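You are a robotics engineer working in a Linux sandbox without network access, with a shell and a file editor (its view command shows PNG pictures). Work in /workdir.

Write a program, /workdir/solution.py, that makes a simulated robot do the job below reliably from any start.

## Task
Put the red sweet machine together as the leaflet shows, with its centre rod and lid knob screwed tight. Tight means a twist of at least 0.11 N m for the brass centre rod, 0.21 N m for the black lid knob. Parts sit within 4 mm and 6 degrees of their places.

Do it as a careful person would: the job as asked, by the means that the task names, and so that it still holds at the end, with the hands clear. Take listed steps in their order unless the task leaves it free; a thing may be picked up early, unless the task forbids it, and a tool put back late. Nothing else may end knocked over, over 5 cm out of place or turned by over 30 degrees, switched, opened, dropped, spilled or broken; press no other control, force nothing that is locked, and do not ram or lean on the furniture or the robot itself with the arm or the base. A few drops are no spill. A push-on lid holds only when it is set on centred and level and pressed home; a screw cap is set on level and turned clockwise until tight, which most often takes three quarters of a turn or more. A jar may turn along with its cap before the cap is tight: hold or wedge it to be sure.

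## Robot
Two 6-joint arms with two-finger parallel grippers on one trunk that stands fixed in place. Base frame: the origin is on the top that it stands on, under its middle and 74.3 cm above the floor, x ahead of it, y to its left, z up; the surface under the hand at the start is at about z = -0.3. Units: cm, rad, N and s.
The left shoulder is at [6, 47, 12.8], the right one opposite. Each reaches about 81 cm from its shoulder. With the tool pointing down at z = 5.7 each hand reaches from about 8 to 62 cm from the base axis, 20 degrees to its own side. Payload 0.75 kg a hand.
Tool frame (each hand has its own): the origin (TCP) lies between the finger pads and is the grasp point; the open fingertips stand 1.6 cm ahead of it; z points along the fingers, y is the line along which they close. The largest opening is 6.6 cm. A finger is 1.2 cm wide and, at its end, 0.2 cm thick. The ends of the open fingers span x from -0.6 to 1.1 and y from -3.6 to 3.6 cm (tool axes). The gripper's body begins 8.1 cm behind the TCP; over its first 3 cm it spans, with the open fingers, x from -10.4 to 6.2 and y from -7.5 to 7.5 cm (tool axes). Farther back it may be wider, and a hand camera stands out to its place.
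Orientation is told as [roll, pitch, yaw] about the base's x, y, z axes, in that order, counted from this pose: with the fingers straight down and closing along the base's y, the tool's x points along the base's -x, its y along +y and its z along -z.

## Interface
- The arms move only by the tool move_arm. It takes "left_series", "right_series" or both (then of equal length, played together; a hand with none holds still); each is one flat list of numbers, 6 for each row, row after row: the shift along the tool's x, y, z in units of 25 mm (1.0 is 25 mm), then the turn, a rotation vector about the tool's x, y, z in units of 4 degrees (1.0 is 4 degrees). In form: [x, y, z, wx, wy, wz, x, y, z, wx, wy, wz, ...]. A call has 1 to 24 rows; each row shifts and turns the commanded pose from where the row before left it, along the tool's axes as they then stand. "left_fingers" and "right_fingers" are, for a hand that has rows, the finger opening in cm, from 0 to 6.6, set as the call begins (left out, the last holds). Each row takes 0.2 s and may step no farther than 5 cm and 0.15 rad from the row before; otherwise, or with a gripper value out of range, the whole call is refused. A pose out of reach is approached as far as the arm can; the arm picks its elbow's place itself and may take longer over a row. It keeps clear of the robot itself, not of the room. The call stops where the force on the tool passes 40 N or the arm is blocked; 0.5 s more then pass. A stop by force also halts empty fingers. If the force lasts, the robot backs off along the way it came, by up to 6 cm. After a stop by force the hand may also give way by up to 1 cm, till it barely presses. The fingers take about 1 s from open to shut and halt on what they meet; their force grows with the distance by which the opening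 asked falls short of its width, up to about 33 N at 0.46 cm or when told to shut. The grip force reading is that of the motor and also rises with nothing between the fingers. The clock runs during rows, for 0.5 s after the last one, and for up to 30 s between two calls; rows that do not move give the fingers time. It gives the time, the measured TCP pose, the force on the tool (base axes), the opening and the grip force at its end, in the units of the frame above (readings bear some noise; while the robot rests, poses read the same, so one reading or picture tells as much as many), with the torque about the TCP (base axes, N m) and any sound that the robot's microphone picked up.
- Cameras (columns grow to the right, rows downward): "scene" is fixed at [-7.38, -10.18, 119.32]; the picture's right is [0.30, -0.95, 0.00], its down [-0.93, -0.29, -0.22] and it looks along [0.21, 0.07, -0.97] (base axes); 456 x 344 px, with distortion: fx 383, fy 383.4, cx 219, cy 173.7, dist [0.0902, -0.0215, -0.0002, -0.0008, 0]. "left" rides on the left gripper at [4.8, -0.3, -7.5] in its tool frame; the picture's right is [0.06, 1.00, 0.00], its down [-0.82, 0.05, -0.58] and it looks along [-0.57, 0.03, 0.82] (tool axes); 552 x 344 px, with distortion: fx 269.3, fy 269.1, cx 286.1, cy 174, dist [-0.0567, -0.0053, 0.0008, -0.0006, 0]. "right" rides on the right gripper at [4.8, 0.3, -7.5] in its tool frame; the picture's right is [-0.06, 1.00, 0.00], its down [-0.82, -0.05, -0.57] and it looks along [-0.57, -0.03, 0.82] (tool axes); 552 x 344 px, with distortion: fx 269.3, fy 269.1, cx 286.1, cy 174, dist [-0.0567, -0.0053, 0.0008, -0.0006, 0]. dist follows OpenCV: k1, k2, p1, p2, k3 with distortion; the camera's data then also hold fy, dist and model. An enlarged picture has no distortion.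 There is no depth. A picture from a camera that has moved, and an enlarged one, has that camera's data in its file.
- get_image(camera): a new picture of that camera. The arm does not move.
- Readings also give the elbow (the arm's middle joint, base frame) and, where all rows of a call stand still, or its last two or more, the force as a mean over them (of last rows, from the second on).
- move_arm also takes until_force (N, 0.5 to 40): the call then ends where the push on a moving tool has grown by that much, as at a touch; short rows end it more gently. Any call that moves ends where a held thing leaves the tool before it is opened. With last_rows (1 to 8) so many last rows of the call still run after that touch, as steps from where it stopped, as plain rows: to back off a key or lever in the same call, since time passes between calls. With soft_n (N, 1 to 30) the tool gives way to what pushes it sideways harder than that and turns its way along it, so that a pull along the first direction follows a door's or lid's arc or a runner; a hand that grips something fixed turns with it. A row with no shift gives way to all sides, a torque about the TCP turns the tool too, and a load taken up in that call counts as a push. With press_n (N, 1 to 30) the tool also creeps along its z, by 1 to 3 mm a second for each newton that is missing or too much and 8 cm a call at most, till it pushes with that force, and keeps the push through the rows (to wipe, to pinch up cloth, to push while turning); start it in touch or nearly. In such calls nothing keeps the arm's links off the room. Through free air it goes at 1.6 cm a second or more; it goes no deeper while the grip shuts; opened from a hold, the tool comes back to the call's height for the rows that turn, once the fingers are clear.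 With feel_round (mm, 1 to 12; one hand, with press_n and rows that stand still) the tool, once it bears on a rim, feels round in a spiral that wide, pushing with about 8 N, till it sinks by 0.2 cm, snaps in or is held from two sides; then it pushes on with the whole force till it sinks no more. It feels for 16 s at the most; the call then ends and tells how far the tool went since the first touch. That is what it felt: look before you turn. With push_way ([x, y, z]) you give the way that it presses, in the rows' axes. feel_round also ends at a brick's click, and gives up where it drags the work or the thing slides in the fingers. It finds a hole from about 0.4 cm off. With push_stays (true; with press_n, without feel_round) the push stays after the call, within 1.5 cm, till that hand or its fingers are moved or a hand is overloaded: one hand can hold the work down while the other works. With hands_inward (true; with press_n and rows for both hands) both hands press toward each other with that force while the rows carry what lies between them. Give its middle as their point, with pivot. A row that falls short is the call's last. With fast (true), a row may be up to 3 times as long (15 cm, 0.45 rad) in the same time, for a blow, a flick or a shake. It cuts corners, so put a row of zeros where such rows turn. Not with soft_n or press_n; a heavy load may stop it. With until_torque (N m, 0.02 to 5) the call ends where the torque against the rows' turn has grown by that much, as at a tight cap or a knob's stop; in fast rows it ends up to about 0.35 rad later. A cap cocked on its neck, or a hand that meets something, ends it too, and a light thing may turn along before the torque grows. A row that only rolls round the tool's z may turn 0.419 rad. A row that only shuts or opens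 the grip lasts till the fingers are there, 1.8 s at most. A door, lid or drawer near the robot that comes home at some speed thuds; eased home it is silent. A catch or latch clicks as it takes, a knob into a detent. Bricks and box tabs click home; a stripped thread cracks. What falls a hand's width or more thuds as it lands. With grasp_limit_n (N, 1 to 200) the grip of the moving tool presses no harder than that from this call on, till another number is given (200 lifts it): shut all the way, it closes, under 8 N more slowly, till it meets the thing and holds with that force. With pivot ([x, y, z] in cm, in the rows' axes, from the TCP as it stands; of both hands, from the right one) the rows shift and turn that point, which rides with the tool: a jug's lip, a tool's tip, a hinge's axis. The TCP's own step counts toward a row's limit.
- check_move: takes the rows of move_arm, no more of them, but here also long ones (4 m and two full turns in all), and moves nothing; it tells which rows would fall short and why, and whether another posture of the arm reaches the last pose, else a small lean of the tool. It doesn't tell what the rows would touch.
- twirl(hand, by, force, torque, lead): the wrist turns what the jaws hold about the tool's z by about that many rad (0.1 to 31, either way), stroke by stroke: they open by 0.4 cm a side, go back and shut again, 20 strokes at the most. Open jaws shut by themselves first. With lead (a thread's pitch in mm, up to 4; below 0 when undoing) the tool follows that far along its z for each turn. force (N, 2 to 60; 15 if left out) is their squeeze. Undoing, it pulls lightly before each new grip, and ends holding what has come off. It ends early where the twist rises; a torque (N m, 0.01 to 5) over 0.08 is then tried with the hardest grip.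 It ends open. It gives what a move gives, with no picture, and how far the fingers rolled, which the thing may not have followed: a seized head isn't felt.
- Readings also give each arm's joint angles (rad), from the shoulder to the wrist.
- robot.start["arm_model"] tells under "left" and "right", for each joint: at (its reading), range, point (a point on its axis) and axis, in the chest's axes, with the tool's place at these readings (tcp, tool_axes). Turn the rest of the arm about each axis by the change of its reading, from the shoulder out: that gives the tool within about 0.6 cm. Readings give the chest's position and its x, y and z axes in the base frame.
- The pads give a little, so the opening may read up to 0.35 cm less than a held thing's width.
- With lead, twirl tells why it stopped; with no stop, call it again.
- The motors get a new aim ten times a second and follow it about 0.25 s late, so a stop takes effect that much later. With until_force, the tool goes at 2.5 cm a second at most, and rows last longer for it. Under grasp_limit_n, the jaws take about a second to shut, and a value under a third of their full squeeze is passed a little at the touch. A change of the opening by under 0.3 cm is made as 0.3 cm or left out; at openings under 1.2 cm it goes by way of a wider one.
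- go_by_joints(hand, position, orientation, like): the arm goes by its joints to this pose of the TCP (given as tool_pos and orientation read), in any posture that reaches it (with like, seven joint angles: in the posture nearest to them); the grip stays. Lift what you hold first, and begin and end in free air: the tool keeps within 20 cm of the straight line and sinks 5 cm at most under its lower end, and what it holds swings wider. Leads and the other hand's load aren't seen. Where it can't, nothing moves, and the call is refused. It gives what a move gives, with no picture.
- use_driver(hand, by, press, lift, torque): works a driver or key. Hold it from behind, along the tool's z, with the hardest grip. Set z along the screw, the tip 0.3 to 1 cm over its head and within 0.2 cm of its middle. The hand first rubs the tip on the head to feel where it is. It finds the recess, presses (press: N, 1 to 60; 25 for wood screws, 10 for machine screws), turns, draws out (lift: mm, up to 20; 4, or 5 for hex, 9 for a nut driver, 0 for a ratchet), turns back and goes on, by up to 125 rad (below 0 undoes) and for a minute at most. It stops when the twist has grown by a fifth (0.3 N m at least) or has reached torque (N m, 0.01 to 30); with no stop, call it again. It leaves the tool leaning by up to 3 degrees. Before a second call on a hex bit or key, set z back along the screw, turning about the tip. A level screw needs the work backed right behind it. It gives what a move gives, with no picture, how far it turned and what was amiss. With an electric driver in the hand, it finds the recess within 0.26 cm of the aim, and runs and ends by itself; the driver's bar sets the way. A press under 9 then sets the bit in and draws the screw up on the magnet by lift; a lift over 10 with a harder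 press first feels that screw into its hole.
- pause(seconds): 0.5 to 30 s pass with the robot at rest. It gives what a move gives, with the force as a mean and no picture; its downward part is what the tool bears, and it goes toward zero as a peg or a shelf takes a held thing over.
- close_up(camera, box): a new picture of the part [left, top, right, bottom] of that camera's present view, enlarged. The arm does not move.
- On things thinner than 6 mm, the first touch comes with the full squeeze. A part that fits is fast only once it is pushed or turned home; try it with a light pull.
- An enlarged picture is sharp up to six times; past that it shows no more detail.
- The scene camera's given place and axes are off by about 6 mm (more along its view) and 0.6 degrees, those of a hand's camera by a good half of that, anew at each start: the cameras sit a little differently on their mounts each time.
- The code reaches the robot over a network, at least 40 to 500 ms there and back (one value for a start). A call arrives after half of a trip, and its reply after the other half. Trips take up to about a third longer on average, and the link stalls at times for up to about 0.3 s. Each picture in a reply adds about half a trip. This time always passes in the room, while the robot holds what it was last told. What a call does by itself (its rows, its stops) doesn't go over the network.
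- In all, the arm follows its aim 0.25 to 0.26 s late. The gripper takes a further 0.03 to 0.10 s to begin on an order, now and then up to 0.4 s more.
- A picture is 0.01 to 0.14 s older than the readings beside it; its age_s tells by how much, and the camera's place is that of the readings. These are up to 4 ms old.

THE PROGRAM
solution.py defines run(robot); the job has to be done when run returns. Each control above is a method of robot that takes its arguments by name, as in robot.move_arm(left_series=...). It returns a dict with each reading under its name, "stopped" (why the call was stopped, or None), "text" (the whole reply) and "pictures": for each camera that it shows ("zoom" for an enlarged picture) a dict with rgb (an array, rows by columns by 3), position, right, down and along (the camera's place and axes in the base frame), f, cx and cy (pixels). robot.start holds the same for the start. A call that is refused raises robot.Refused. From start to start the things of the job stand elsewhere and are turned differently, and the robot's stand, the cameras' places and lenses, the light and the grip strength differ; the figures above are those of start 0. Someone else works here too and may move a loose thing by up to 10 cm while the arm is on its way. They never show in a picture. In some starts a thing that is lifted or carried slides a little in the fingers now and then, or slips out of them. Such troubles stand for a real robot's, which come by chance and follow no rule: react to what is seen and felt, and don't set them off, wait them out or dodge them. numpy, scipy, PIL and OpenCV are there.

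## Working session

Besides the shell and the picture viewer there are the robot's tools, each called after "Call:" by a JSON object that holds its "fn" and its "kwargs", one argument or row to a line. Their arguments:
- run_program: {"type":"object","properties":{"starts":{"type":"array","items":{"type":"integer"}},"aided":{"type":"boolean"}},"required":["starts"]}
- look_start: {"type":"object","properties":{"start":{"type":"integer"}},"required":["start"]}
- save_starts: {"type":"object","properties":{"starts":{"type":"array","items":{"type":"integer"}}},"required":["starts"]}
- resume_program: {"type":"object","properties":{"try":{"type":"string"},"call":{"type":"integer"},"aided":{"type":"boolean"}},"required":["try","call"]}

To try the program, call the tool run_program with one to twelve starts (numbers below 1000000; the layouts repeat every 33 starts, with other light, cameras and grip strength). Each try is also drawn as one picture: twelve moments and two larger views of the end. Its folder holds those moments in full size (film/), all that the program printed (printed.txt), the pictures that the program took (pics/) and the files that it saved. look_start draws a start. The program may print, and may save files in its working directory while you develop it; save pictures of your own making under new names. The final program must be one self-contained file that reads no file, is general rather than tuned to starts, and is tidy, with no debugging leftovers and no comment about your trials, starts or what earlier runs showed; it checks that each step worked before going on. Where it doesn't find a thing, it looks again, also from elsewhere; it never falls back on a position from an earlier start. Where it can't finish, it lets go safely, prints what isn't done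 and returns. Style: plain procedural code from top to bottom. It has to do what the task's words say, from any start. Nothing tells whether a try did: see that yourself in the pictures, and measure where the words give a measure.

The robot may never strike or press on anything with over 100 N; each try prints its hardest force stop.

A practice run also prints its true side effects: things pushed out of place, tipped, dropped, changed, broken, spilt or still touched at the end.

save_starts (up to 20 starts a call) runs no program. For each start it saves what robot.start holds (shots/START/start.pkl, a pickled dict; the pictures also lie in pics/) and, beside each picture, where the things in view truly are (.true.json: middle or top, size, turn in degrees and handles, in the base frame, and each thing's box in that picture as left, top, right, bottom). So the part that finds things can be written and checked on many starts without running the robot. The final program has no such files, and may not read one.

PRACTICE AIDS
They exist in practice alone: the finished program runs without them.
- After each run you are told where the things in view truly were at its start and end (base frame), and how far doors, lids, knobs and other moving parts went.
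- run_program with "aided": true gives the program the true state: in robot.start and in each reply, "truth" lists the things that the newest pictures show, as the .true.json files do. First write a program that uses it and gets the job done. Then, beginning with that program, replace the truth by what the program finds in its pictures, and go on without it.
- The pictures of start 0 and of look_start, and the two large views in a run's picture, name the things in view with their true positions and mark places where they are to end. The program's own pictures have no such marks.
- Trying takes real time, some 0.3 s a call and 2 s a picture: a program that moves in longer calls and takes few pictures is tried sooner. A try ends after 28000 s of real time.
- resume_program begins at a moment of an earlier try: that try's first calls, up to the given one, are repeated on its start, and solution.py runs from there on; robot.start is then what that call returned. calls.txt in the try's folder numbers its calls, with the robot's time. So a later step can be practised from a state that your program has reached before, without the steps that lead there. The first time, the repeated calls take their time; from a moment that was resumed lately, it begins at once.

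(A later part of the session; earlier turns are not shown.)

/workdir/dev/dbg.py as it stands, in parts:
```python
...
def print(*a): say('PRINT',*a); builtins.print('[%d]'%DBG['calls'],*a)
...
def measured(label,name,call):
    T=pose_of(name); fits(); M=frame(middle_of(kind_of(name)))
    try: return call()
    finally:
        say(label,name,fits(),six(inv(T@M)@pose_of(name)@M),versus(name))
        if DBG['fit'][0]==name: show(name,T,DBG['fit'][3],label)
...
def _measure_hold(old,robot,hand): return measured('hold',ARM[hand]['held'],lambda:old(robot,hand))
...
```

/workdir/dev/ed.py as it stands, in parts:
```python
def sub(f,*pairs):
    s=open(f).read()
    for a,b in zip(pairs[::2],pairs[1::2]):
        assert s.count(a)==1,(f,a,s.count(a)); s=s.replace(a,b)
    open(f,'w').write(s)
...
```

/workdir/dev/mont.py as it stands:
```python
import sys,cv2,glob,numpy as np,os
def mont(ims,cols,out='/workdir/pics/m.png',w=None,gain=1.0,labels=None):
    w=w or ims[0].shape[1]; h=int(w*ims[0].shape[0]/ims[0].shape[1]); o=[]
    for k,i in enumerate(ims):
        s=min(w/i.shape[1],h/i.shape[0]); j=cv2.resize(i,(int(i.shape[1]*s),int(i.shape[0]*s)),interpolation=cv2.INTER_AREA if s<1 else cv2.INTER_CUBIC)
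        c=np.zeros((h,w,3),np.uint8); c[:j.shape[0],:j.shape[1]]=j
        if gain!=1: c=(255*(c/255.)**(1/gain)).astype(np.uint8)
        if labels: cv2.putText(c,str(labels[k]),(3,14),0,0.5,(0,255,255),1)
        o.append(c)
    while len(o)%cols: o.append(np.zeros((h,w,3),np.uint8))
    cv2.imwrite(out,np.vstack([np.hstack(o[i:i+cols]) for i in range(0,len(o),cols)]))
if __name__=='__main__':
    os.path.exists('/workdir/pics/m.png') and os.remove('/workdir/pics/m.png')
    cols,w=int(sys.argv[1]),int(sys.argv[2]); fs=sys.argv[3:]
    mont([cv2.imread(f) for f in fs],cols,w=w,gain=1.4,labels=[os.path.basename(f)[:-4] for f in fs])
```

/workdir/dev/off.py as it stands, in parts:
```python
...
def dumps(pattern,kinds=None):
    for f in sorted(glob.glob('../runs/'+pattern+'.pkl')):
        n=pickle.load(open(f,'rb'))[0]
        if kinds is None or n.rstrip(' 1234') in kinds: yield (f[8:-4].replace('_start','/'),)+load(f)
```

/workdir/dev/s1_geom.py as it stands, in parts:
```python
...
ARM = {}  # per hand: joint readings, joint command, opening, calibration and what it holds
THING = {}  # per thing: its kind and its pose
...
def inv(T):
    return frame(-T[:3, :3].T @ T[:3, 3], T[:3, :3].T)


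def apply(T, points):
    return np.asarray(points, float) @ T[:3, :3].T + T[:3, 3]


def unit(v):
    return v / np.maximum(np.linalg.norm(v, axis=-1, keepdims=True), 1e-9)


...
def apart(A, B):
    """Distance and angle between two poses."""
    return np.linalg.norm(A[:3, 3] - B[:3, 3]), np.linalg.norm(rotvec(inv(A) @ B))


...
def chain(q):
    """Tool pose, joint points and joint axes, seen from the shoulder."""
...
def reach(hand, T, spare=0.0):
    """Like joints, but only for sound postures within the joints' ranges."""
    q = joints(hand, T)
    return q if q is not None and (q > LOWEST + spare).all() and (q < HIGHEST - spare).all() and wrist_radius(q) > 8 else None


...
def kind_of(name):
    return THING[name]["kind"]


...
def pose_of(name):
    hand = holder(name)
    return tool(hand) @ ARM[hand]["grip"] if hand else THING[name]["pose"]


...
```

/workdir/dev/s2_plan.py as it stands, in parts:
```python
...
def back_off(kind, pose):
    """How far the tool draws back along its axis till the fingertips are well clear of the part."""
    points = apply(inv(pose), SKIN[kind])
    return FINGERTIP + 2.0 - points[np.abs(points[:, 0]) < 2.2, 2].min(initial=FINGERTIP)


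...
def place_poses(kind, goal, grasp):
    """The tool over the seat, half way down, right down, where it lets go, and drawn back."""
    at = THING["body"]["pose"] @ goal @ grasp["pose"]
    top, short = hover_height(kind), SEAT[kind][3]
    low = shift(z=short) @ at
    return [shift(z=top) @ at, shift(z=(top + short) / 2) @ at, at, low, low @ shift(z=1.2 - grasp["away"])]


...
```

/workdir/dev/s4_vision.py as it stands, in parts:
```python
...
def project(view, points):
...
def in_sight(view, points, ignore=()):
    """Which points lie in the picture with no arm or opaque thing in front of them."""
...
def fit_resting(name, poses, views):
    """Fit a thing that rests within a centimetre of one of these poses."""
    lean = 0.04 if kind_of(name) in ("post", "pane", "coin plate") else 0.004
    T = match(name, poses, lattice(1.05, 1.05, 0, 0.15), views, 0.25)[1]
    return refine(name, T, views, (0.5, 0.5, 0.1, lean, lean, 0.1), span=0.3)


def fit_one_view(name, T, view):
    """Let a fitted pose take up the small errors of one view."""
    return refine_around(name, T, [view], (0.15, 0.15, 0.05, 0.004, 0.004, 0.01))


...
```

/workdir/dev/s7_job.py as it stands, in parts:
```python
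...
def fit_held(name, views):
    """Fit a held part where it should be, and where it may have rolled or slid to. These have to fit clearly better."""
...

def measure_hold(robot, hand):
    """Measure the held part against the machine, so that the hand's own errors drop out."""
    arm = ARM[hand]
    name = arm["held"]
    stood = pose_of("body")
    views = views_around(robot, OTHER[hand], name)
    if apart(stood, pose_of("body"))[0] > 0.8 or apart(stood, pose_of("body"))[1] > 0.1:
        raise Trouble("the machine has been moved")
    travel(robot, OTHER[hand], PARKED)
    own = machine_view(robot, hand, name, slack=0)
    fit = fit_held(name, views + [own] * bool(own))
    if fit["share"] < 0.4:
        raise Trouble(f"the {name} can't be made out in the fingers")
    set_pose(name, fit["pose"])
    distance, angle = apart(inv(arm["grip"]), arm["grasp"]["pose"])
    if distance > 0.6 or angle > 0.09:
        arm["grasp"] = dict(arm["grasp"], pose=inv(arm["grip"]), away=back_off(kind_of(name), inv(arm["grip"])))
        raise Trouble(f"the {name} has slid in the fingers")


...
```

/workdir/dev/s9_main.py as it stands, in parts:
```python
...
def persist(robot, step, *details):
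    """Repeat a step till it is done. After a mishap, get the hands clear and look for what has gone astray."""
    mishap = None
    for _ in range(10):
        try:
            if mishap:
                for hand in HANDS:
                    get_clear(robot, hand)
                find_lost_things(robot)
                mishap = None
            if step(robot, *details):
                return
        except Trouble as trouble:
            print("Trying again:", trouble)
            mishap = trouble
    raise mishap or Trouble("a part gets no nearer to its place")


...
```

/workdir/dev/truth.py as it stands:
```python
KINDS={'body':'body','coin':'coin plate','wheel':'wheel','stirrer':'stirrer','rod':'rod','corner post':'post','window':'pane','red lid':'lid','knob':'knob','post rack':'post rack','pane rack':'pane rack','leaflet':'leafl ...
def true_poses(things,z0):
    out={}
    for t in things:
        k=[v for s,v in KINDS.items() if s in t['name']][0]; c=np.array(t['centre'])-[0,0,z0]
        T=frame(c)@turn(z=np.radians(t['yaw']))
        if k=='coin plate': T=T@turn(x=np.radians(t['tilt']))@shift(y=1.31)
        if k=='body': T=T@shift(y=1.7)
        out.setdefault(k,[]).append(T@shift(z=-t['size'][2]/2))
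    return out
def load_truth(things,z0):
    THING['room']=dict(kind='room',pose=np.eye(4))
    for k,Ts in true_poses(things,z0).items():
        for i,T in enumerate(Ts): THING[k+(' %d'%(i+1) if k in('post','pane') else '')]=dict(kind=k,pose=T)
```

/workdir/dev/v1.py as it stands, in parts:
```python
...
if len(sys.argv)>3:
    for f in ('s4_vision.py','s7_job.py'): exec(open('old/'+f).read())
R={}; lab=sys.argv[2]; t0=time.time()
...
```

```bash
cd /workdir/dev; cat off.py dbg.py build.py; cat mock.py | head -120
```

```text
"""offline helpers: exec this, then load(dumpfile) -> name, views, truth, B"""
import glob,pickle,sys,time,json,os
for f in sorted(glob.glob('s[0-9]_*.py'))+['truth.py']: exec(compile(open(f).read(),f,'exec'))
from mont import mont
np.set_printoptions(suppress=True,linewidth=200,precision=2)
def revive(v):
    rgb=cv2.imdecode(v['rgb'],1)
    if 'local' not in v: v=dict(v,blocks=(apply(inv(v['pose']),v['blocks'][0]),v['blocks'][1]))
    return dict(v,rgb=rgb,tone=cv2.GaussianBlur(16*np.sqrt(rgb.astype(np.float32)+4),(0,0),0.8))
def load(f):
    name,views,a,t,s,truth,B=pickle.load(open(f,'rb'))
    for d,n in ((ARM,a),(THING,t),(SCENE,s)): d.clear(); d.update(n)
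    return name,[revive(v) for v in views],truth,B
def drawn(view,items,k=2):
    im=cv2.resize(np.clip(view['tone']*1.05,0,255).astype(np.uint8)[...,::-1],None,fx=k,fy=k,interpolation=cv2.INTER_CUBIC).copy()
    for name,T,col in items:
        for p in visible_edges(view,name,T)[1]: cv2.circle(im,tuple(int(v) for v in ((p+.5)*k-.5)*8),10,col,-1,cv2.LINE_AA,3)
    return im
def err(name,T,truth,B):
    k=kind_of(name); key=[s for s,v in KINDS.items() if v==k][0]
    mine=apply(inv(pose_of('body'))@T,(0,-1.31,2.75) if k=='coin plate' else middle_of(k))
    c=[mine-apply(inv(B),t['centre']) for t in truth if key in t['name']]
    return min(c,key=np.linalg.norm,default=np.full(3,np.nan))
def dumps(pattern,kinds=None):
    for f in sorted(glob.glob('../runs/'+pattern+'.pkl')):
        n=pickle.load(open(f,'rb'))[0]
        if kinds is None or n.rstrip(' 1234') in kinds: yield (f[8:-4].replace('_start','/'),)+load(f)

# ======== dev only
import pickle,base64,time,traceback,builtins,os
np.set_printoptions(suppress=True,linewidth=200)
DBG=dict(calls=0,n=0,truth=[],save=True,seen={},t0=time.time(),fits=[])
LOG=open('log.txt','w')
class Spy:
    def __init__(s,r): s.r=r; s.start=r.start; s.Refused=r.Refused; s.note(r.start)
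    def note(s,rep):
        if rep.get('truth') and rep.get('pictures'):
            DBG['truth']=rep['truth']
            for t in rep['truth']:
                DBG['seen'][t['name'],tuple(np.round(np.array(t['centre'])/2)) if ('corner' in t['name'] or 'window' in t['name']) else 0]=t
                if 'body' in t['name']: DBG['B']=true_poses([t],0)['body'][0]
    def __getattr__(s,k):
        def f(**a):
            DBG['calls']+=1; rep=getattr(s.r,k)(**a); DBG['last']=rep; s.note(rep)
            if rep.get('stopped'): say('STOP',rep['stopped'])
            for l in rep['text'].splitlines():
                if 'sound' in l.lower() or 'heard' in l.lower(): say('SOUND',l)
            return rep
        return f
def say(*a): builtins.print('[%d]'%DBG['calls'],*[np.round(x,2) if isinstance(x,(np.ndarray,float,tuple)) else x for x in a],flush=True,file=LOG)
def print(*a): say('PRINT',*a); builtins.print('[%d]'%DBG['calls'],*a)
def six(T): return '(%.2f %.2f %.2f|%.1f %.1f %.1f)'%(*T[:3,3],*np.degrees(rotvec(T)))
def checkpoint(label):
    pickle.dump((ARM,THING,SCENE,SIGHTINGS,DBG['calls']),open('state_%d.pkl'%DBG['calls'],'wb')); say('CHECKPOINT',label,'t=%d real=%d'%(DBG['last'].get('time',0),time.time()-DBG['t0']))
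def restore():
    a,t,s,si,c=pickle.loads(base64.b64decode(STATE)); ARM.update(a); THING.update(t); SCENE.update(s); SIGHTINGS[:]=si; DBG['calls']=c
def overlay(view,items,label,k=2):
    im=cv2.resize(np.clip(view['tone']*1.05,0,255).astype(np.uint8)[...,::-1],None,fx=k,fy=k,interpolation=cv2.INTER_CUBIC).copy()
    for name,T,col in items:
        for p in visible_edges(view,name,T)[1]: cv2.circle(im,tuple(int(v) for v in ((p+.5)*k-.5)*8),10,col,-1,cv2.LINE_AA,3)
    DBG['n']+=1; cv2.imwrite('o%04d_%03d_%s.jpg'%(DBG['calls'],DBG['n'],label.replace(' ','')),im)
def slim(views): return [dict({k:v for k,v in w.items() if isinstance(k,str) and k!='tone'}) for w in views]
def dump(label,name,views):
    pickle.dump((name,slim(views),ARM,dict(THING,**({name:dict(THING[name],poses=DBG.get('poses'))} if label=='rest' else {})),SCENE,list(DBG['seen'].values()) if label=='survey' else DBG['truth'],DBG.get('B')),open('d%04d_%s.pkl'%(DBG['calls'],label),'wb'))
def true_now(name):
    """true pose of the thing of this kind nearest to the belief, in my world via the body"""
    Ts=[pose_of('body')@inv(DBG['B'])@T for T in true_poses(DBG['truth'],0).get(kind_of(name),[])] if 'B' in DBG else []
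    return min(Ts,key=lambda T:apart(T,pose_of(name))[0],default=None)
def versus(name):
    if 'B' not in DBG: return ''
    k=kind_of(name); key=[s for s,v in KINDS.items() if v==k][0]
    mine=apply(inv(pose_of('body'))@pose_of(name),(0,-1.31,2.75) if k=='coin plate' else middle_of(k))
    c=[(apply(inv(DBG['B']),t['centre']),t) for t in DBG['truth'] if key in t['name']]
    if not c: return 'no truth'
    p,t=min(c,key=lambda c:np.linalg.norm(c[0]-mine))
    return 'TRUE %s yaw %d tilt %s  err %s'%(p.round(2),(t['yaw']-np.degrees(yaw_of(DBG['B']))+180)%360-180,t['tilt'],(mine-p).round(2))
def wrap(fn):
    old=globals()[fn.__name__[1:]]; globals()[fn.__name__[1:]]=lambda *a,**k: fn(old,*a,**k)
@wrap
def _make_view(old,camera,picture): return dict(old(camera,picture),local=1,rgb=cv2.imencode('.jpg',picture['rgb'],[1,97,cv2.IMWRITE_JPEG_SAMPLING_FACTOR,cv2.IMWRITE_JPEG_SAMPLING_FACTOR_444])[1])
@wrap
def _refine(old,name,T,views,spread,about=None,span=0.4):
    f=old(name,T,views,spread,about,span); DBG['fit']=(name,T,f,views); DBG['fits'].append('%s:%.2f/%d'%(name[:2],f['share'],f['count'])); return f
def fits(): s=' '.join(DBG['fits'][-9:]); DBG['fits']=[]; return s
def show(name,before,views,label):
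    for v in views: overlay(v,[(name,before,(0,0,255)),(name,pose_of(name),(0,255,0))],label+name)
@wrap
def _fit_held(old,name,views): dump('held',name,views); return old(name,views)
@wrap
def _fit_resting(old,name,poses,views): DBG['poses']=poses; dump('rest',name,views); return old(name,poses,views)
@wrap
def _survey(old,robot,area,count): v=old(robot,area,count); say('SURVEY',area[0],count); dump('survey',None,v); return v
def off_truth(kind,T):
    if 'B' not in DBG: return -1
    Ts=[pose_of('body')@inv(DBG['B'])@X for X in true_poses(DBG['seen'].values(),0).get(kind,[])]
    return min([np.linalg.norm((apply(X,middle_of(kind))-apply(T,middle_of(kind)))[:2]) for X in Ts],default=-1)
@wrap
def _guesses(old,name,views,area):
    for s,T in old(name,views,area): say('guess',name,'%.2f@%.1f'%(s,off_truth(kind_of(name),T))); yield s,T
@wrap
def _confirm(old,robot,name,T):
    fits(); ok=old(robot,name,T); F=DBG['fit'][2]['pose']; say('  confirm',name,ok,fits(),'off %.2f'%off_truth(kind_of(name),F))
    for v in DBG['fit'][3]: overlay(v,[(name,T,(0,0,255)),(name,F,(0,255,0))],'conf'+name)
    return ok
@wrap
def _solve_calibration(old):
    r=old(); say('  calib',SIGHTINGS[-1][0],fits()[-24:],r.round(1)[-5:]); return r
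@wrap
def _calibrate(old,robot,hand,*a):
    r=old(robot,hand,*a); say('CALIB',hand,r,six(pose_of('body')),six(DBG['B']) if 'B' in DBG else ''); return r
@wrap
def _find_front(old,views): r=old(views); say('FRONT',six(pose_of('body')),six(DBG['B']) if 'B' in DBG else '')
def measured(label,name,call):
    T=pose_of(name); fits(); M=frame(middle_of(kind_of(name)))
    try: return call()
    finally:
        say(label,name,fits(),six(inv(T@M)@pose_of(name)@M),versus(name))
        if DBG['fit'][0]==name: show(name,T,DBG['fit'][3],label)
@wrap
def _look_again(old,robot,hand,name,earlier): return measured('look',name,lambda:old(robot,hand,name,earlier))
@wrap
def _measure_hold(old,robot,hand): return measured('hold',ARM[hand]['held'],lambda:old(robot,hand))
@wrap
def _inspect(old,robot,hand,name,goal):
    try: return measured('inspect',name,lambda:old(robot,hand,name,goal))
    finally: say('  off goal',six(inv(pose_of('body')@goal)@DBG['fit'][2]['pose'])); dump('insp',name,DBG['fit'][3])
@wrap
def _pick(old,robot,hand,name,grasp): say('PICK',name,hand,'tilt',grasp['tilt'],apply(grasp['pose'],(0,0,1))); return old(robot,hand,name,grasp)
@wrap
def _grips(old,hand,grasp): say('  width',ARM[hand]['width']); return old(hand,grasp)
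@wrap
def _settle(old,robot,hand,T,*a):
    m=np.abs(apply(T,(0,0,1))-apply(tool(hand),(0,0,1))).max()
    try: old(robot,hand,T,*a)
    finally:
        if not DBG.get('screwing') or m>0.5: say('  settled',six(inv(T)@tool(hand)),'from %.2f'%m)
@wrap
def _anchor(old,robot,hand):
    T=tool(hand); old(robot,hand); d=apart(T,tool(hand))[0]
    if d>0.25: say('  ANCHOR moved',d,ARM[hand]['q'])
@wrap
def _nudge(old,robot,hand,step,**k):
    r=old(robot,hand,step,**k)
    if 'aim' in DBG: o=apply(inv(DBG['aim']),pose_of(ARM[hand]['held'])[:3,3]); DBG['low'].append('(%d %d %.2f|%.0f)'%(o[0]*100,o[1]*100,o[2],r[hand+'_wrist_force'][2]))
    return r
@wrap
def _lower(old,robot,hand,aim,*a,**k):
    DBG.update(aim=aim,low=[])
    try: return old(robot,hand,aim,*a,**k)
    finally: del DBG['aim']; say('  low',''.join(DBG['low']))
@wrap
def _move_body(old,T):
    if DBG.get('ready'): say('BODY MOVED',six(inv(pose_of('body'))@T))
    old(T)
@wrap
def _follow(old,robot,hand,path,press=0,**o):
    q=ARM[hand]['q']; r=old(robot,hand,path,press,**o)
    if press:
        e=apply(inv(tool(hand,path[-1])),apply(tool(hand),(0,0,1)))-(0,0,1); DBG.setdefault('st',[]).append('%d(%d %d %d)'%(100*r[hand+'_wrist_torque'][2],*(100*e)))
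    elif DBG.get('st'): say('  stroke %.1f'%THING[DBG['screwing']]['turned'],' '.join(DBG.pop('st')))
    return r
MOT=open('motion.txt','w')
@wrap
def _play(old,robot,hand,commands,**o):
    a=ARM[hand]; q0=a['q']; r=old(robot,hand,commands,**o)
    builtins.print(DBG['calls'],HANDS.index(hand),int('aim' in DBG),int(bool(a['held'])),*np.round(np.r_[a['command'],a['q'],q0,a['way'],r[hand+'_wrist_force'],r[hand+'_wrist_torque']],4),file=MOT,flush=True); return r
@wrap
def _plan_strokes(old,name): p=old(name); DBG['screwing']=name; say('SCREW',name,p[0],p[1]['tilt'],len(p[2])); return p
@wrap
def _persist(old,robot,*a): DBG.update(ready=len(a)>1,screwing=None); old(robot,*a); checkpoint(a[1] if len(a)>1 else 'bearings')
@wrap
def _run(old,robot):
    try: old(Spy(robot))
    except Exception: builtins.print('\n'.join(l for l in traceback.format_exc().splitlines() if '^^' not in l and 'lambda' not in l)[-500:])
"""build.py [test.py [state.pkl]] -> ../solution.py"""
import sys,base64,os,glob
d=os.path.dirname(os.path.abspath(__file__))
src=''.join(open(f).read() for f in sorted(glob.glob(d+'/s[0-9]_*.py'))).rstrip()+'\n'
if len(sys.argv)>1:
    src+=open(d+'/truth.py').read()+open(d+'/dbg.py').read()
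    src+='STATE=%r\n'%(base64.b64encode(open(sys.argv[2],'rb').read()) if len(sys.argv)>2 else None)+open(d+'/'+sys.argv[1]).read()
open(d+'/../solution.py','w').write(src); compile(src,'solution.py','exec')
"""mock.py starts... : control flow + planning on a perfect kinematic robot, no vision"""
import json,time,sys,glob,pickle,traceback
for f in sorted(glob.glob('s[0-9]_*.py'))+['truth.py']: exec(compile(open(f).read(),f,'exec'))
M={}
def take_readings(r,old=take_readings): return old(r) if 'time' in r else r
def anchor(robot,hand): ARM[hand]['calls']=0
def give(q): return np.zeros(6),np.zeros(6)+1e-6
STIFFNESS=STIFFNESS*1e3
def play(robot,hand,commands,**o):
    a=ARM[hand]; M['calls']+=(len(commands)+23)//24; M['rows']+=len(commands)
    for c in commands:
        d,an=apart(chain(a['command'])[0],chain(c)[0]); a['command']=c
        if d>4.6 or an>.145: print('  BIG ROW',round(d,1),round(an,3),traceback.extract_stack()[-3].name)
    a['q']=commands[-1]; M['q3']=max(M.get('q3',0),max(c[2] for c in commands))
    if hand+'_fingers' in o: a['width']=o[hand+'_fingers'] or M['w']
    t=[t['turned'] for t in (THING['rod'],THING['knob']) if 'turned' in t]
    return {'stopped':None,hand+'_wrist_force':[0,0,0],hand+'_wrist_torque':[0,0,.3*bool(t and t[-1]>25)]}
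def photograph(robot,camera,points=None,margin=1): M['pics']+=1; return sight(camera)
def match(name,poses,shifts,views,pitch): return 1,pose_of(name)
def refine(name,T,views,spread,about=None,span=.4):
    n=sum(len(visible_edges(v,name,T)[0]) for v in views)
    if n<20 and traceback.extract_stack()[-2].name!='fit_machine': print('  FEW',name,n,traceback.extract_stack()[-2].name)
    return dict(pose=T,share=1,count=n,information=np.eye(6))
def pick(robot,hand,name,grasp,old=pick): M["picks"]=M.get("picks","")+" %s%s%d"%(name[:2],hand[0].upper(),grasp["tilt"]); M.update(w=grasp['width'],turn=0); return old(robot,hand,name,grasp)
def lower(robot,hand,aim,entry,floor,*a,old=lower,**k): return old(robot,hand,aim,entry,max(floor,0),*a,**k)
def find_lost_things(robot): pass
def calibrate_arms(robot): return True
def find_parts(robot):
    for h in HANDS: c=NOMINAL.copy(); c[14]=-z0; set_calibration(h,c)
    load_truth(th,z0); THING.setdefault('leaflet',dict(kind='leaflet',pose=upright(66,0,-np.pi/2)))
    for k in SEAT:
        for i in range(4 if k in('post','pane') else 1):
            n=k+(' %d'%(i+1))*(k in('post','pane'))
            if n not in THING: THING[n]=dict(kind=k,pose=None); THING[n]['pose']=frame(free_spots(n)[0][:3,3])
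    for n,t in THING.items():
        t.update(tried=[],doubts=0)
        if t['kind'] in SEAT: t['pose']=shift(z=DICE.uniform(-.25,.1))@t['pose']
    for h in HANDS: park(robot,h)
    return True
for s in map(int,sys.argv[1:]):
    th=max((json.load(open('../shots/%d/pics/000_%s.true.json'%(s,c)))['things'] for c in ('scene','left','right')),key=len)
    z0=th[0]['foot_top_z'][0]; THING.clear(); t0=time.time(); M.update(calls=0,rows=0,pics=0)
    class R: start=pickle.load(open('../shots/%d/start.pkl'%s,'rb'))
    print('start',s); run(R); print('  ',M['calls'],'calls',M['rows'],'rows',M.pop("picks"),'q3 %.2f'%M.pop('q3'),flush=True)
```

```bash
cd /workdir/dev; cat plan_only.py; cat e13.py; cat ed.py; cat s5_calib.py
```

```text
"""plan_only.py starts... : planning alone, with random arm errors and shoves; parts are teleported"""
import json,time,sys,glob,pickle,traceback,os
for f in sorted(glob.glob('s[0-9]_*.py'))+['truth.py']: exec(compile(open(f).read(),f,'exec'))
LOG=[]
def park(robot,hand): ARM[hand]['q']=PARKED; ARM[hand]['width']=ARM[hand]['width'] if ARM[hand]['held'] else OPEN
def travel(robot,hand,q,stops=None): ARM[hand]['q']=q
def pick(robot,hand,name,grasp):
    LOG.append('%s%s%d'%(name[:2],hand[0].upper(),grasp['tilt'])+('x'*int(abs(apply(grasp['pose'],(0,0,1))[0])>3)))
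    T=pose_of(name); g=holder(name); THING[name]['pose']=T
    if g: ARM[g]['held']=None; park(robot,g)
    else: THING[name]['home']=T
    ARM[hand].update(q=joints(hand,pick_poses(kind_of(name),T,grasp)[0 if g else 3]),held=name,grip=inv(grasp['pose']),grasp=grasp,width=grasp['width'])
def carry_over(robot,hand,place):
    b=best_goal(ARM[hand]['held'],place,hand,ARM[hand]['grasp'])
    if not b: raise Trouble('hold no good')
    if b[0]>2.5: LOG.append('(%.1f)'%b[0])
    return b[1]
def measure_hold(*a): pass
def insert(*a): pass
def release(robot,hand): ARM[hand]['held']=None; park(robot,hand)
def set_down(robot,hand,spot): n=ARM[hand]['held']; release(robot,hand); set_pose(n,spot); LOG.append('_')
def inspect(robot,hand,name,goal): THING[name].update(pose=pose_of('body')@goal@twist(DICE.normal(0,1,6)*(.05,.05,.03,.004,.004,.01)),fitted=True)
def screw_tight(robot,name):
    p=plan_strokes(name); LOG.append('[%s%d/%d]'%(p[0][0].upper(),p[1]['tilt'],len(p[2]))); THING[name]['pose']=shift(z=-THREAD)@THING[name]['pose']; return True
def find_lost_things(robot): pass
def get_clear(robot,hand): park(robot,hand)
def let_go(robot): pass
def calibrate_arms(robot): return True
def find_parts(robot):
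    for h in HANDS:
        c=NOMINAL+PLAY*G.normal(0,1,18); c[14]=G.uniform(0,1.1); set_calibration(h,c)
    load_truth(th,z0); THING.setdefault('leaflet',dict(kind='leaflet',pose=upright(66,0,-np.pi/2)))
    for k in SEAT:
        for i in range(4 if k in('post','pane') else 1):
            n=k+(' %d'%(i+1))*(k in('post','pane'))
            if n not in THING: THING[n]=dict(kind=k,pose=None); THING[n]['pose']=frame(free_spots(n)[0][:3,3])
    S=shift(*G.normal(0,.3,2))
    for n,t in THING.items():
        t.update(tried=[],doubts=0)
        if n!='room' and t['pose'] is not None: t['pose']=S@t['pose']
        if t['kind'] in SEAT: t['pose']=shift(*G.normal(0,.1,2),G.uniform(-.25,.1))@t['pose']
    if os.environ.get('SHOVE'):
        for n in ('coin plate','wheel','stirrer','rod','lid','knob'):
            for _ in range(30):
                a=G.uniform(0,6.3); d=G.uniform(4,10); T=pose_of(n); C=frame(T[:3,3]*(1,1,0)); T=shift(d*np.cos(a),d*np.sin(a))@C@turn(z=G.uniform(-.6,.6))@inv(C)@T
                P=apply(T,SKIN[n]); P[:,2]=np.maximum(P[:,2],1.6)
                if free_space(P,(n,)).min()>1.5: THING[n]['pose']=T; THING[n]['at']=T[:2,3].round(0); break
    for h in HANDS: park(robot,h)
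    return True
def print(*a):
    if 'assembled' not in a[0]: LOG.append('\n   !!'+' '.join(map(str,a))+str([(n,t.get('at')) for n,t in THING.items() if n in str(a)][:1])) if 'Trying' not in a[0] else LOG.append('?')
for s in map(int,sys.argv[1:]):
    G=np.random.default_rng(s); l=s%33
    th=max((json.load(open('../shots/%d/pics/000_%s.true.json'%(l,c)))['things'] for c in ('scene','left','right')),key=len)
    z0=th[0]['foot_top_z'][0]; THING.clear(); t0=time.time(); LOG.clear()
    class R: start=pickle.load(open('../shots/%d/start.pkl'%l,'rb'))
    run(R); sys.stdout.write('%d/%d n=%d %ds %s\n'%(s,l,sum(x[0].isalpha() for x in LOG),time.time()-t0,' '.join(LOG))); sys.stdout.flush()
# whole job, with some parts let go on purpose just after lifting
PICKS={}
@wrap
def _pick(old,robot,hand,name,grasp):
    fresh=not holder(name) and name not in PICKS
    old(robot,hand,name,grasp)
    if fresh:
        PICKS[name]=1; k=kind_of(name); n=sum(kind_of(x)==k for x in PICKS)
        if (k,n) in (('post',1),('post',3),('pane',4),('rod',1)):
            THING[name].update(pose=pose_of(name),lost=True); ARM[hand]['held']=None
            set_fingers(robot,hand,grasp['width']+0.3,6); say('DROPPED',name,pose_of(name)[:3,3])
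            raise Trouble('drop '+name)
@wrap
def _find_lost_things(old,*a):
    try: return old(*a)
    except Trouble as t:
        DBG['nf']=DBG.get('nf',0)+("can't be found" in str(t))
        if DBG['nf']>1: raise RuntimeError(str(t))
        raise
def sub(f,*pairs):
    s=open(f).read()
    for a,b in zip(pairs[::2],pairs[1::2]):
        assert s.count(a)==1,(f,a,s.count(a)); s=s.replace(a,b)
    open(f,'w').write(s)
def redef(f,name,new):
    """replace the top-level def"""
    import re
    s=open(f).read(); m=re.search(r'^def %s\(.*?(?=^\S|\Z)'%name,s,re.S|re.M); assert m,(f,name)
    open(f,'w').write(s[:m.start()]+(new.strip('\n')+'\n\n\n' if new else '')+s[m.end():])
# ---------------------------------------------------------------- calibrating the arms and cameras on the body

SIGHTINGS = []  # hand, joint readings, the deck's pose in the camera, and the weight of that pose
NOMINAL = np.r_[np.zeros(14), 0.5, np.zeros(3)]
PLAY = np.array([0.018, 0.004, 0.014, 0.04, 0.04, 0.04] + [0.35] * 3 + [0.005] * 3 + [0.2, 0.2, 0.6] + [0.006] * 3)


def wake(robot):
    start = robot.start
    for hand in HANDS:
        ARM[hand] = dict(held=None, calls=np.inf, trail=[], way=np.zeros(6), trim=np.zeros(6), drag=np.ones(6),
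                         lens=lens_of(start["pictures"][hand]))
    take_readings(start)
    for hand, arm in ARM.items():
        arm["command"] = arm["q"]
        arm["mount"] = inv(SHOULDER[hand] @ chain(arm["q"])[0]) @ camera_pose(start["pictures"][hand])
        set_calibration(hand, NOMINAL)
    SCENE.update(lens=lens_of(start["pictures"]["scene"]), pose=shift(z=NOMINAL[14]) @ camera_pose(start["pictures"]["scene"]))


def upright(x, y, yaw, z=0.0):
    return shift(x, y, z) @ turn(z=yaw)


def landmark():
    """The part by which the machine is made out, and the height of its flat top."""
    return ("lid", 1.2) if THING.get("lid", {}).get("fitted") else ("body", DECK)


def fit_machine(view, slack, swing):
    """The landmark's pose as one view shows it, sought within slack and swing of where it should be. None if unclear."""
    name, top = landmark()
    T, jump = pose_of(name), np.eye(4)
    if slack:
        pitch = max(0.35, slack / 18)
        poses = [T @ shift(z=z) @ turn(z=yaw) for yaw, z, _ in lattice(swing, 0.05 * (slack > 2), 0, 0.05) * (1, 20, 0)]
        jump = match(name, poses, lattice(slack, slack, 0, pitch), [view], 1.4 * pitch)[1] @ inv(T)
        view = dict(view, pose=inv(jump) @ view["pose"])  # moving the camera instead keeps the machine's parts together
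        T = refine(name, T, [view], [1] * 3 + [0.05] * 3, T @ shift(z=top), 0.7)["pose"]
    fit = refine(name, T, [view], [0.5] * 3 + [0.02] * 3 if slack else (0.2, 0.2, 0.1, 0.003, 0.003, 0.01), T @ shift(z=top), 0.33)
    return dict(fit, pose=jump @ fit["pose"]) if fit["share"] > 0.6 and fit["count"] > 40 else None


def note_sighting(hand, view, fit):
    covariance = np.linalg.inv(fit["information"] + 1e-3 * np.eye(6)) + np.diag([0.03] * 3 + [0.0017] * 3) ** 2
    weight = np.linalg.cholesky(np.linalg.inv(covariance)).T
    SIGHTINGS.append((hand, ARM[hand]["q"], inv(view["pose"]) @ fit["pose"] @ shift(z=DECK), weight))


def solve_calibration():
    """Fit both arms' errors and the body's place to all sightings. Returns how far each sighting is off, in sigmas."""
    def misses(values):
        rows = []
        for hand, errors in zip(HANDS, values[:36].reshape(2, 18)):
            set_calibration(hand, NOMINAL + PLAY * errors)
        for hand, q, seen, weight in SIGHTINGS:
            off = inv(tool(hand, q) @ ARM[hand]["eye"] @ seen) @ upright(*values[36:], DECK)
            rows.append(weight @ np.r_[off[:3, 3], off[2, 1], off[0, 2], off[1, 0]])
        return np.array(rows)

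    def costs(values):
        rows = misses(values)
        return np.r_[(rows / (1 + (rows ** 2).sum(1, keepdims=True) / 25) ** 0.3).ravel(), values[:36],
                     0.01 * (values[36:] - guess[36:])]

    stand = (*pose_of("body")[:2, 3], yaw_of(pose_of("body")))
    guess = np.concatenate([(ARM[hand]["calibration"] - NOMINAL) / PLAY for hand in HANDS] + [stand])
    values = least_squares(costs, guess, x_scale="jac", max_nfev=25, ftol=1e-5).x
    move_body(upright(*values[36:]))
    return np.sqrt((misses(values) ** 2).mean(1))


def move_body(T):
    """Put the body at T, with all that has been fitted to it."""
    change = T @ inv(THING["body"]["pose"])
    for name, thing in THING.items():
        if name == "body" or thing.get("fitted"):
            thing["pose"] = change @ thing["pose"]


def deck_points():
    name, top = landmark()
    return apply(pose_of(name), lattice(6, 6, 0, 3) + (0, 0, top + 0.1))


def machine_view(robot, hand, name, slack=2):
    """An enlarged picture of a part, its camera placed by what that camera sees of the machine. None if that is unclear.

    Where the machine is plainly seen to have been pushed aside, by slack at most, its pose follows.
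    """
    mark, top = landmark()
    wide = photograph(robot, hand, points_of(mark), max(1.5, 0.8 * slack))
    fit = fit_machine(wide, 0, 0)
    if slack and (not fit or fit["share"] < 0.7):
        wider = fit_machine(wide, slack, 0.4 if slack < 5 else 0.75)
        if wider and wider["share"] > 0.72 and wider["count"] > max(70, 1.1 * fit["count"] if fit else 0):
            fit = wider
    if not fit:
        return None
    seen, old = fit["pose"] @ shift(z=top), pose_of(mark) @ shift(z=top)
    distance, angle = apart(seen, old)
    if slack and (distance > 0.35 or angle > 0.025) and fit["share"] > 0.72 and fit["count"] > 70:
        move_body(upright(*seen[:2, 3], yaw_of(seen)) @ inv(upright(*old[:2, 3], yaw_of(old))) @ pose_of("body"))
    view = wide if name == mark else photograph(robot, hand, points_of(name), 2)
    return dict(view, pose=pose_of(mark) @ inv(fit["pose"]) @ view["pose"])


def calibrate(robot, hand, wanted=8):
    """Look at the body from postures that differ as much as can be, and fit the arm's errors to what is seen.

    Returns whether the body was made out often enough.
    """
    def merit(q):
        if not good:
            return unit(sight(hand, q)["pose"][:3, 3] - deck_points().mean(0))[2]
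        return min(np.linalg.norm((q - old) * (2, 1.5, 1.5, 1, 1, 0.5)) for old in tried)

    tried, good = [], 0
    park(robot, OTHER[hand])
    while good < wanted and len(tried) < 3 * good + 5:
        slack = (4.5, 4.5, 3, 1.5, 0.7)[min(good, 4)] if SIGHTINGS else 9
        options = viewpoints(hand, deck_points().mean(0), (20 if good else 28, 42), 2500)
        postures = sorted((q for q, way in options if unit(way)[2] > 0.55), key=merit, reverse=True)
        tried.append(next((q for q in postures if clearance(hand, q) > 4.5
                           and in_sight(sight(hand, q), deck_points(), ("body",)).mean() > 0.9), PARKED))
        travel(robot, hand, tried[-1])
        view = photograph(robot, hand, deck_points(), 1.5 + slack)
        fit = fit_machine(view, slack, 0.03 * slack if SIGHTINGS else np.pi / 4)
        if fit and fit["count"] > 100:
            note_sighting(hand, view, fit)
            good = sum(off < 3 for off, sighting in zip(solve_calibration(), SIGHTINGS) if sighting[0] == hand)
    return good >= wanted - 2
```

```bash
cd /workdir/dev; cat > a.py <<'E'
from ed import *
sub('s7_job.py','def measure_hold(robot, hand):','def measure_hold(robot, hand, goal):',
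'''    distance, angle = apart(inv(arm["grip"]), arm["grasp"]["pose"])
    if distance > 0.6 or angle > 0.09:
        arm["grasp"] = dict(arm["grasp"], pose=inv(arm["grip"]), away=back_off(kind_of(name), inv(arm["grip"])))
''','''    hold = dict(arm["grasp"], pose=inv(arm["grip"]), away=back_off(kind_of(name), inv(arm["grip"])))
    distance, angle = apart(hold["pose"], arm["grasp"]["pose"])
    if distance > 0.6 or angle > 0.09 or any(reach(hand, T, -0.06) is None for T in place_poses(kind_of(name), goal, hold)[:3]):
        arm["grasp"] = hold
''','measure_hold(robot, hand)\n','measure_hold(robot, hand, goal)\n')
sub('s9_main.py','for _ in range(10):','for _ in range(12):')
sub('dbg.py',"def _measure_hold(old,robot,hand): return measured('hold',ARM[hand]['held'],lambda:old(robot,hand))","def _measure_hold(old,robot,hand,goal): return measured('hold',ARM[hand]['held'],lambda:old(robot,hand,goal))")
E
python3 a.py
cat > a.py <<'E'
exec(open('off.py').read())
import os
ims=[]
def face(view,T,y,k=30):
    xs=np.linspace(-3.2,3.2,int(6.4*k)); zs=np.linspace(5.8,-.3,int(6.1*k))
    X,Z=np.meshgrid(xs,zs); P=apply(T,np.stack([X,0*X+y,Z],-1))
    px=project(view,P).astype(np.float32)
    im=cv2.remap(view['rgb'],px[...,0],px[...,1],cv2.INTER_CUBIC)[...,::-1].copy()
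    return im
n=0
for f,name,views,truth,B in list(dumps('039_start110/d0[23]*_rest',['coin plate']))+list(dumps('039_start110/d0[23]*_held',['coin plate']))+list(dumps('039_start110/d0[23]*_insp',['coin plate']))+list(dumps('039_start10[01]/d0[123]*_[rhi]*',['coin plate'])):
    T=pose_of(name)
    for v in views:
        e=apply(inv(T),v['pose'][:3,3])-(0,0,2.75); c=unit(e)[1]
        im=face(v,T,.29*np.sign(c)); cv2.putText(im,f[4:]+' %.2f'%c,(2,12),0,.4,(0,255,0),1)
        cv2.imwrite('../pics/t%02d.png'%n,im); ims.append('../pics/t%02d.png'%n); n+=1
print(n)
os.system('python3 mont.py 8 192 '+' '.join(ims[:48]))
E
rm -f ../pics/m.png; python3 a.py
```

```text
38
```

View /workdir/pics/m.png

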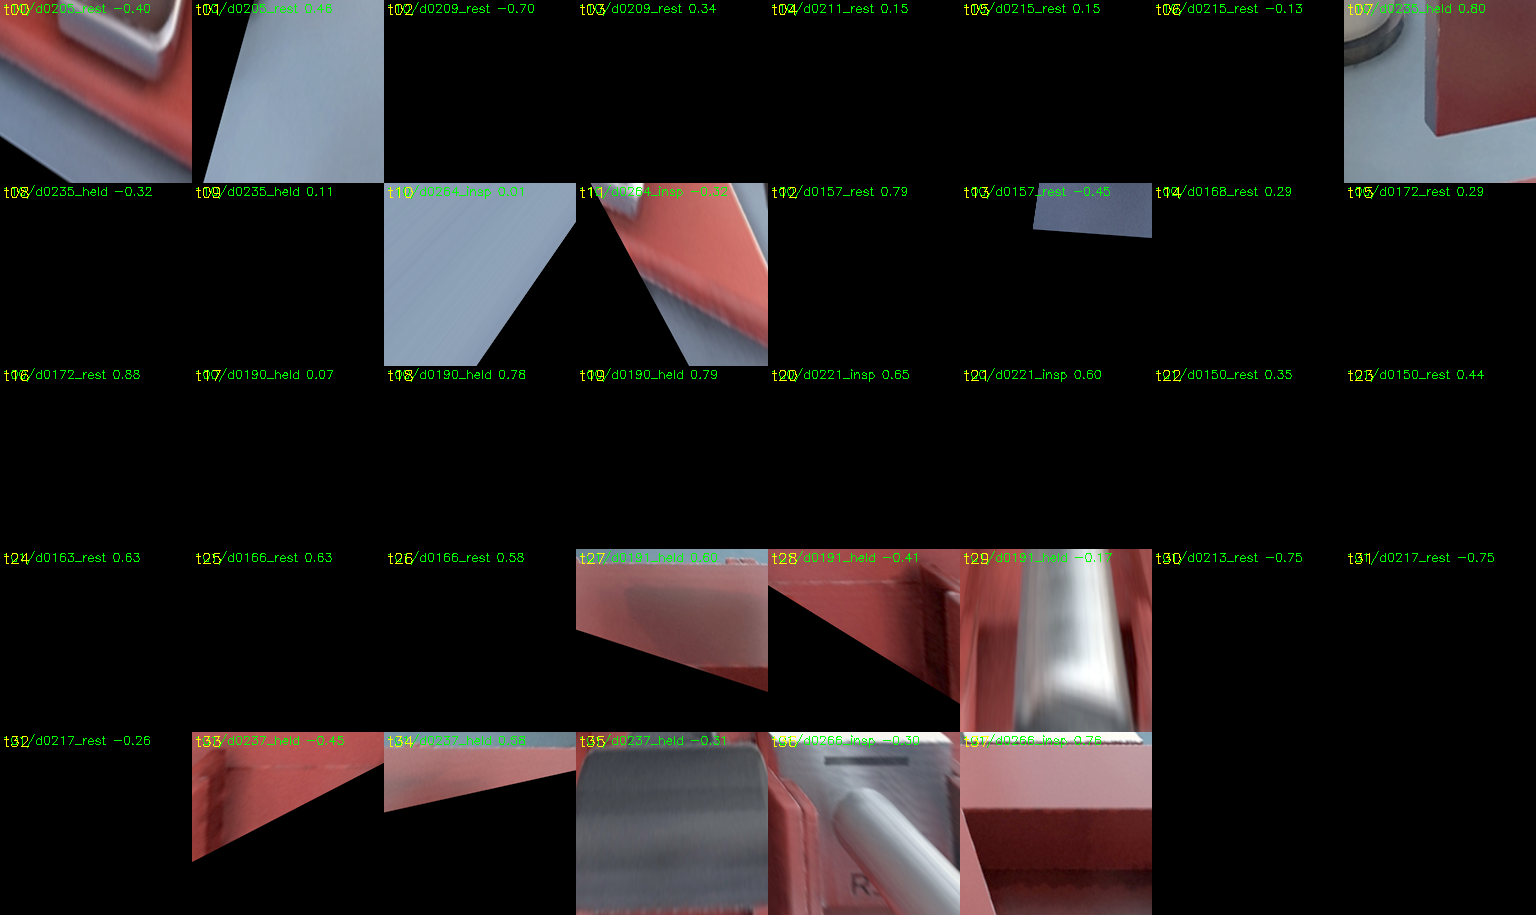

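```bash
cd /workdir/dev; cat > a.py <<'E'
exec(open('off.py').read())
import os,itertools
ims=[]
def face(view,T,y,k=24):
    xs=np.linspace(-3.2,3.2,int(6.4*k)); zs=np.linspace(5.8,-.3,int(6.1*k))
    X,Z=np.meshgrid(xs,zs); P=apply(T,np.stack([X,0*X+y,Z],-1))
    px=project(view,P).astype(np.float32)
    im=cv2.remap(view['rgb'],px[...,0],px[...,1],cv2.INTER_CUBIC)[...,::-1].copy()
    return im
n=0
for f,name,views,truth,B in itertools.chain(dumps('039_start110/d0[23]*_[rhi]*',['coin plate']),dumps('039_start10[0-6]/d0[123]*_[rhi]*',['coin plate'])):
    if 'rest' in f: T=fit_resting(name,THING[name]['poses'],views)['pose']
    else: T=pose_of(name)
    out=[]
    for v in views:
        e=apply(inv(T),v['pose'][:3,3])-(0,0,2.75); c=unit(e)[1]; out.append('%.2f'%c)
        if c>-.05: continue
        T1=fit_one_view(name,T,v)['pose']
        im=face(v,T1,-.29); cv2.putText(im,f[4:]+' %.2f'%c,(2,140),0,.35,(0,255,0),1)
        cv2.imwrite('../pics/t%02d.png'%n,im); ims.append('../pics/t%02d.png'%n); n+=1
    print(f,*out)
print(n)
os.system('python3 mont.py 9 154 '+' '.join(ims[:45]))
E
rm -f ../pics/m.png; python3 a.py | paste - - -
```

```text
039/110/d0205_rest 0.47 0.91	039/110/d0209_rest 0.63 0.57	039/110/d0211_rest 0.34
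039/110/d0215_rest 0.34 -0.43	039/110/d0235_held 0.68 -0.75 -0.51	039/110/d0264_insp -0.17 -0.61
039/100/d0157_rest 0.11 0.97	039/100/d0168_rest 0.92	039/100/d0172_rest 0.92 0.34
039/100/d0190_held 0.80 -0.20 0.21	039/100/d0221_insp 0.25 0.66	039/101/d0150_rest 0.01 0.37
039/101/d0163_rest 0.08	039/101/d0166_rest 0.08 -0.20	039/101/d0191_held 0.65 -0.48 -0.31
039/101/d0213_rest 0.25	039/101/d0217_rest 0.25 -0.44	039/101/d0237_held -0.55 0.65 -0.52
039/101/d0266_insp -0.30 0.76	039/102/d0154_rest 0.49 0.84	039/102/d0168_rest 0.44
039/102/d0172_rest 0.44 -0.10	039/102/d0190_held -0.24 0.60 -0.22	039/102/d0221_insp -0.62 0.77
039/103/d0157_rest 0.75 0.79	039/103/d0176_rest 0.46	039/103/d0180_rest 0.46 -0.34
039/103/d0198_held -0.56 0.63 -0.44	039/103/d0226_insp -0.61 0.18	039/104/d0156_rest 0.50 0.42
039/104/d0169_rest 0.46	039/104/d0172_rest 0.47 0.20	039/104/d0190_held -0.69 -0.50 0.07
039/104/d0221_insp 0.56 0.51	039/105/d0152_rest 0.97 0.62	039/105/d0166_rest 0.57
039/105/d0169_rest 0.57 0.85	039/105/d0187_held -0.56 0.72	039/105/d0218_insp 0.53 -0.57
039/106/d0156_rest 0.74 0.37	039/106/d0170_rest 0.50	039/106/d0173_rest 0.49 0.37
039/106/d0192_held -0.31 0.72 0.24	039/106/d0223_insp -0.17 -0.37	28
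```

View /workdir/pics/m.png

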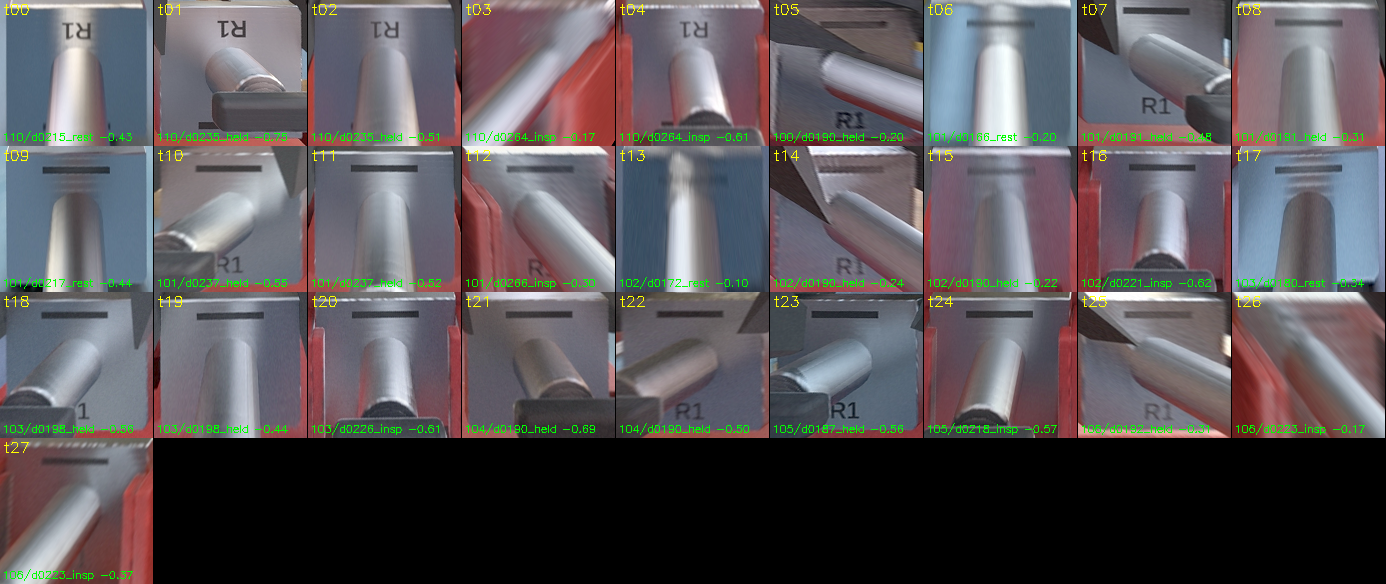

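```bash
cd /workdir/dev; cat > a.py <<'E'
exec(open('off.py').read())
def slot_contrast(name,T,view):
    points=apply(T,[[(x,-0.3,z) for x in (-1.25,-1.1,-0.95,0.95,1.1,1.25)] for z in np.arange(4.3,5.36,0.05)])
    shown=in_sight(view,points.reshape(-1,3),(name,)).reshape(points.shape[:2]).all(0)
    if not shown.any(): return None
    px=project(view,points[:,shown]).astype(np.float32)
    tone=cv2.remap(view['tone'],px[...,0],px[...,1],cv2.INTER_LINEAR).mean((1,2))
    c=np.minimum(tone[:-12],tone[12:])/tone[6:-6]-1
    return c.max(),4.6+.05*c.argmax(),shown.sum()
R=[]
for f,name,views,truth,B in dumps('03[4-9]_start*/d0[1234]*_held',['coin plate']):
    T=fit_held(name,views)['pose']
    out=[]
    for v in views:
        e=apply(inv(T),v['pose'][:3,3])-(0,0,4.85); c=-unit(e)[1]
        if c<.1: continue
        s=slot_contrast(name,T,v)
        out.append('%.2f:'%c+('%.2f@%.2f/%d'%s if s else 'hid'))
    print(f[:-5],*out)
E
python3 a.py | paste - - | column -t -s$'\t'
```

```text
bash: column: command not found
```

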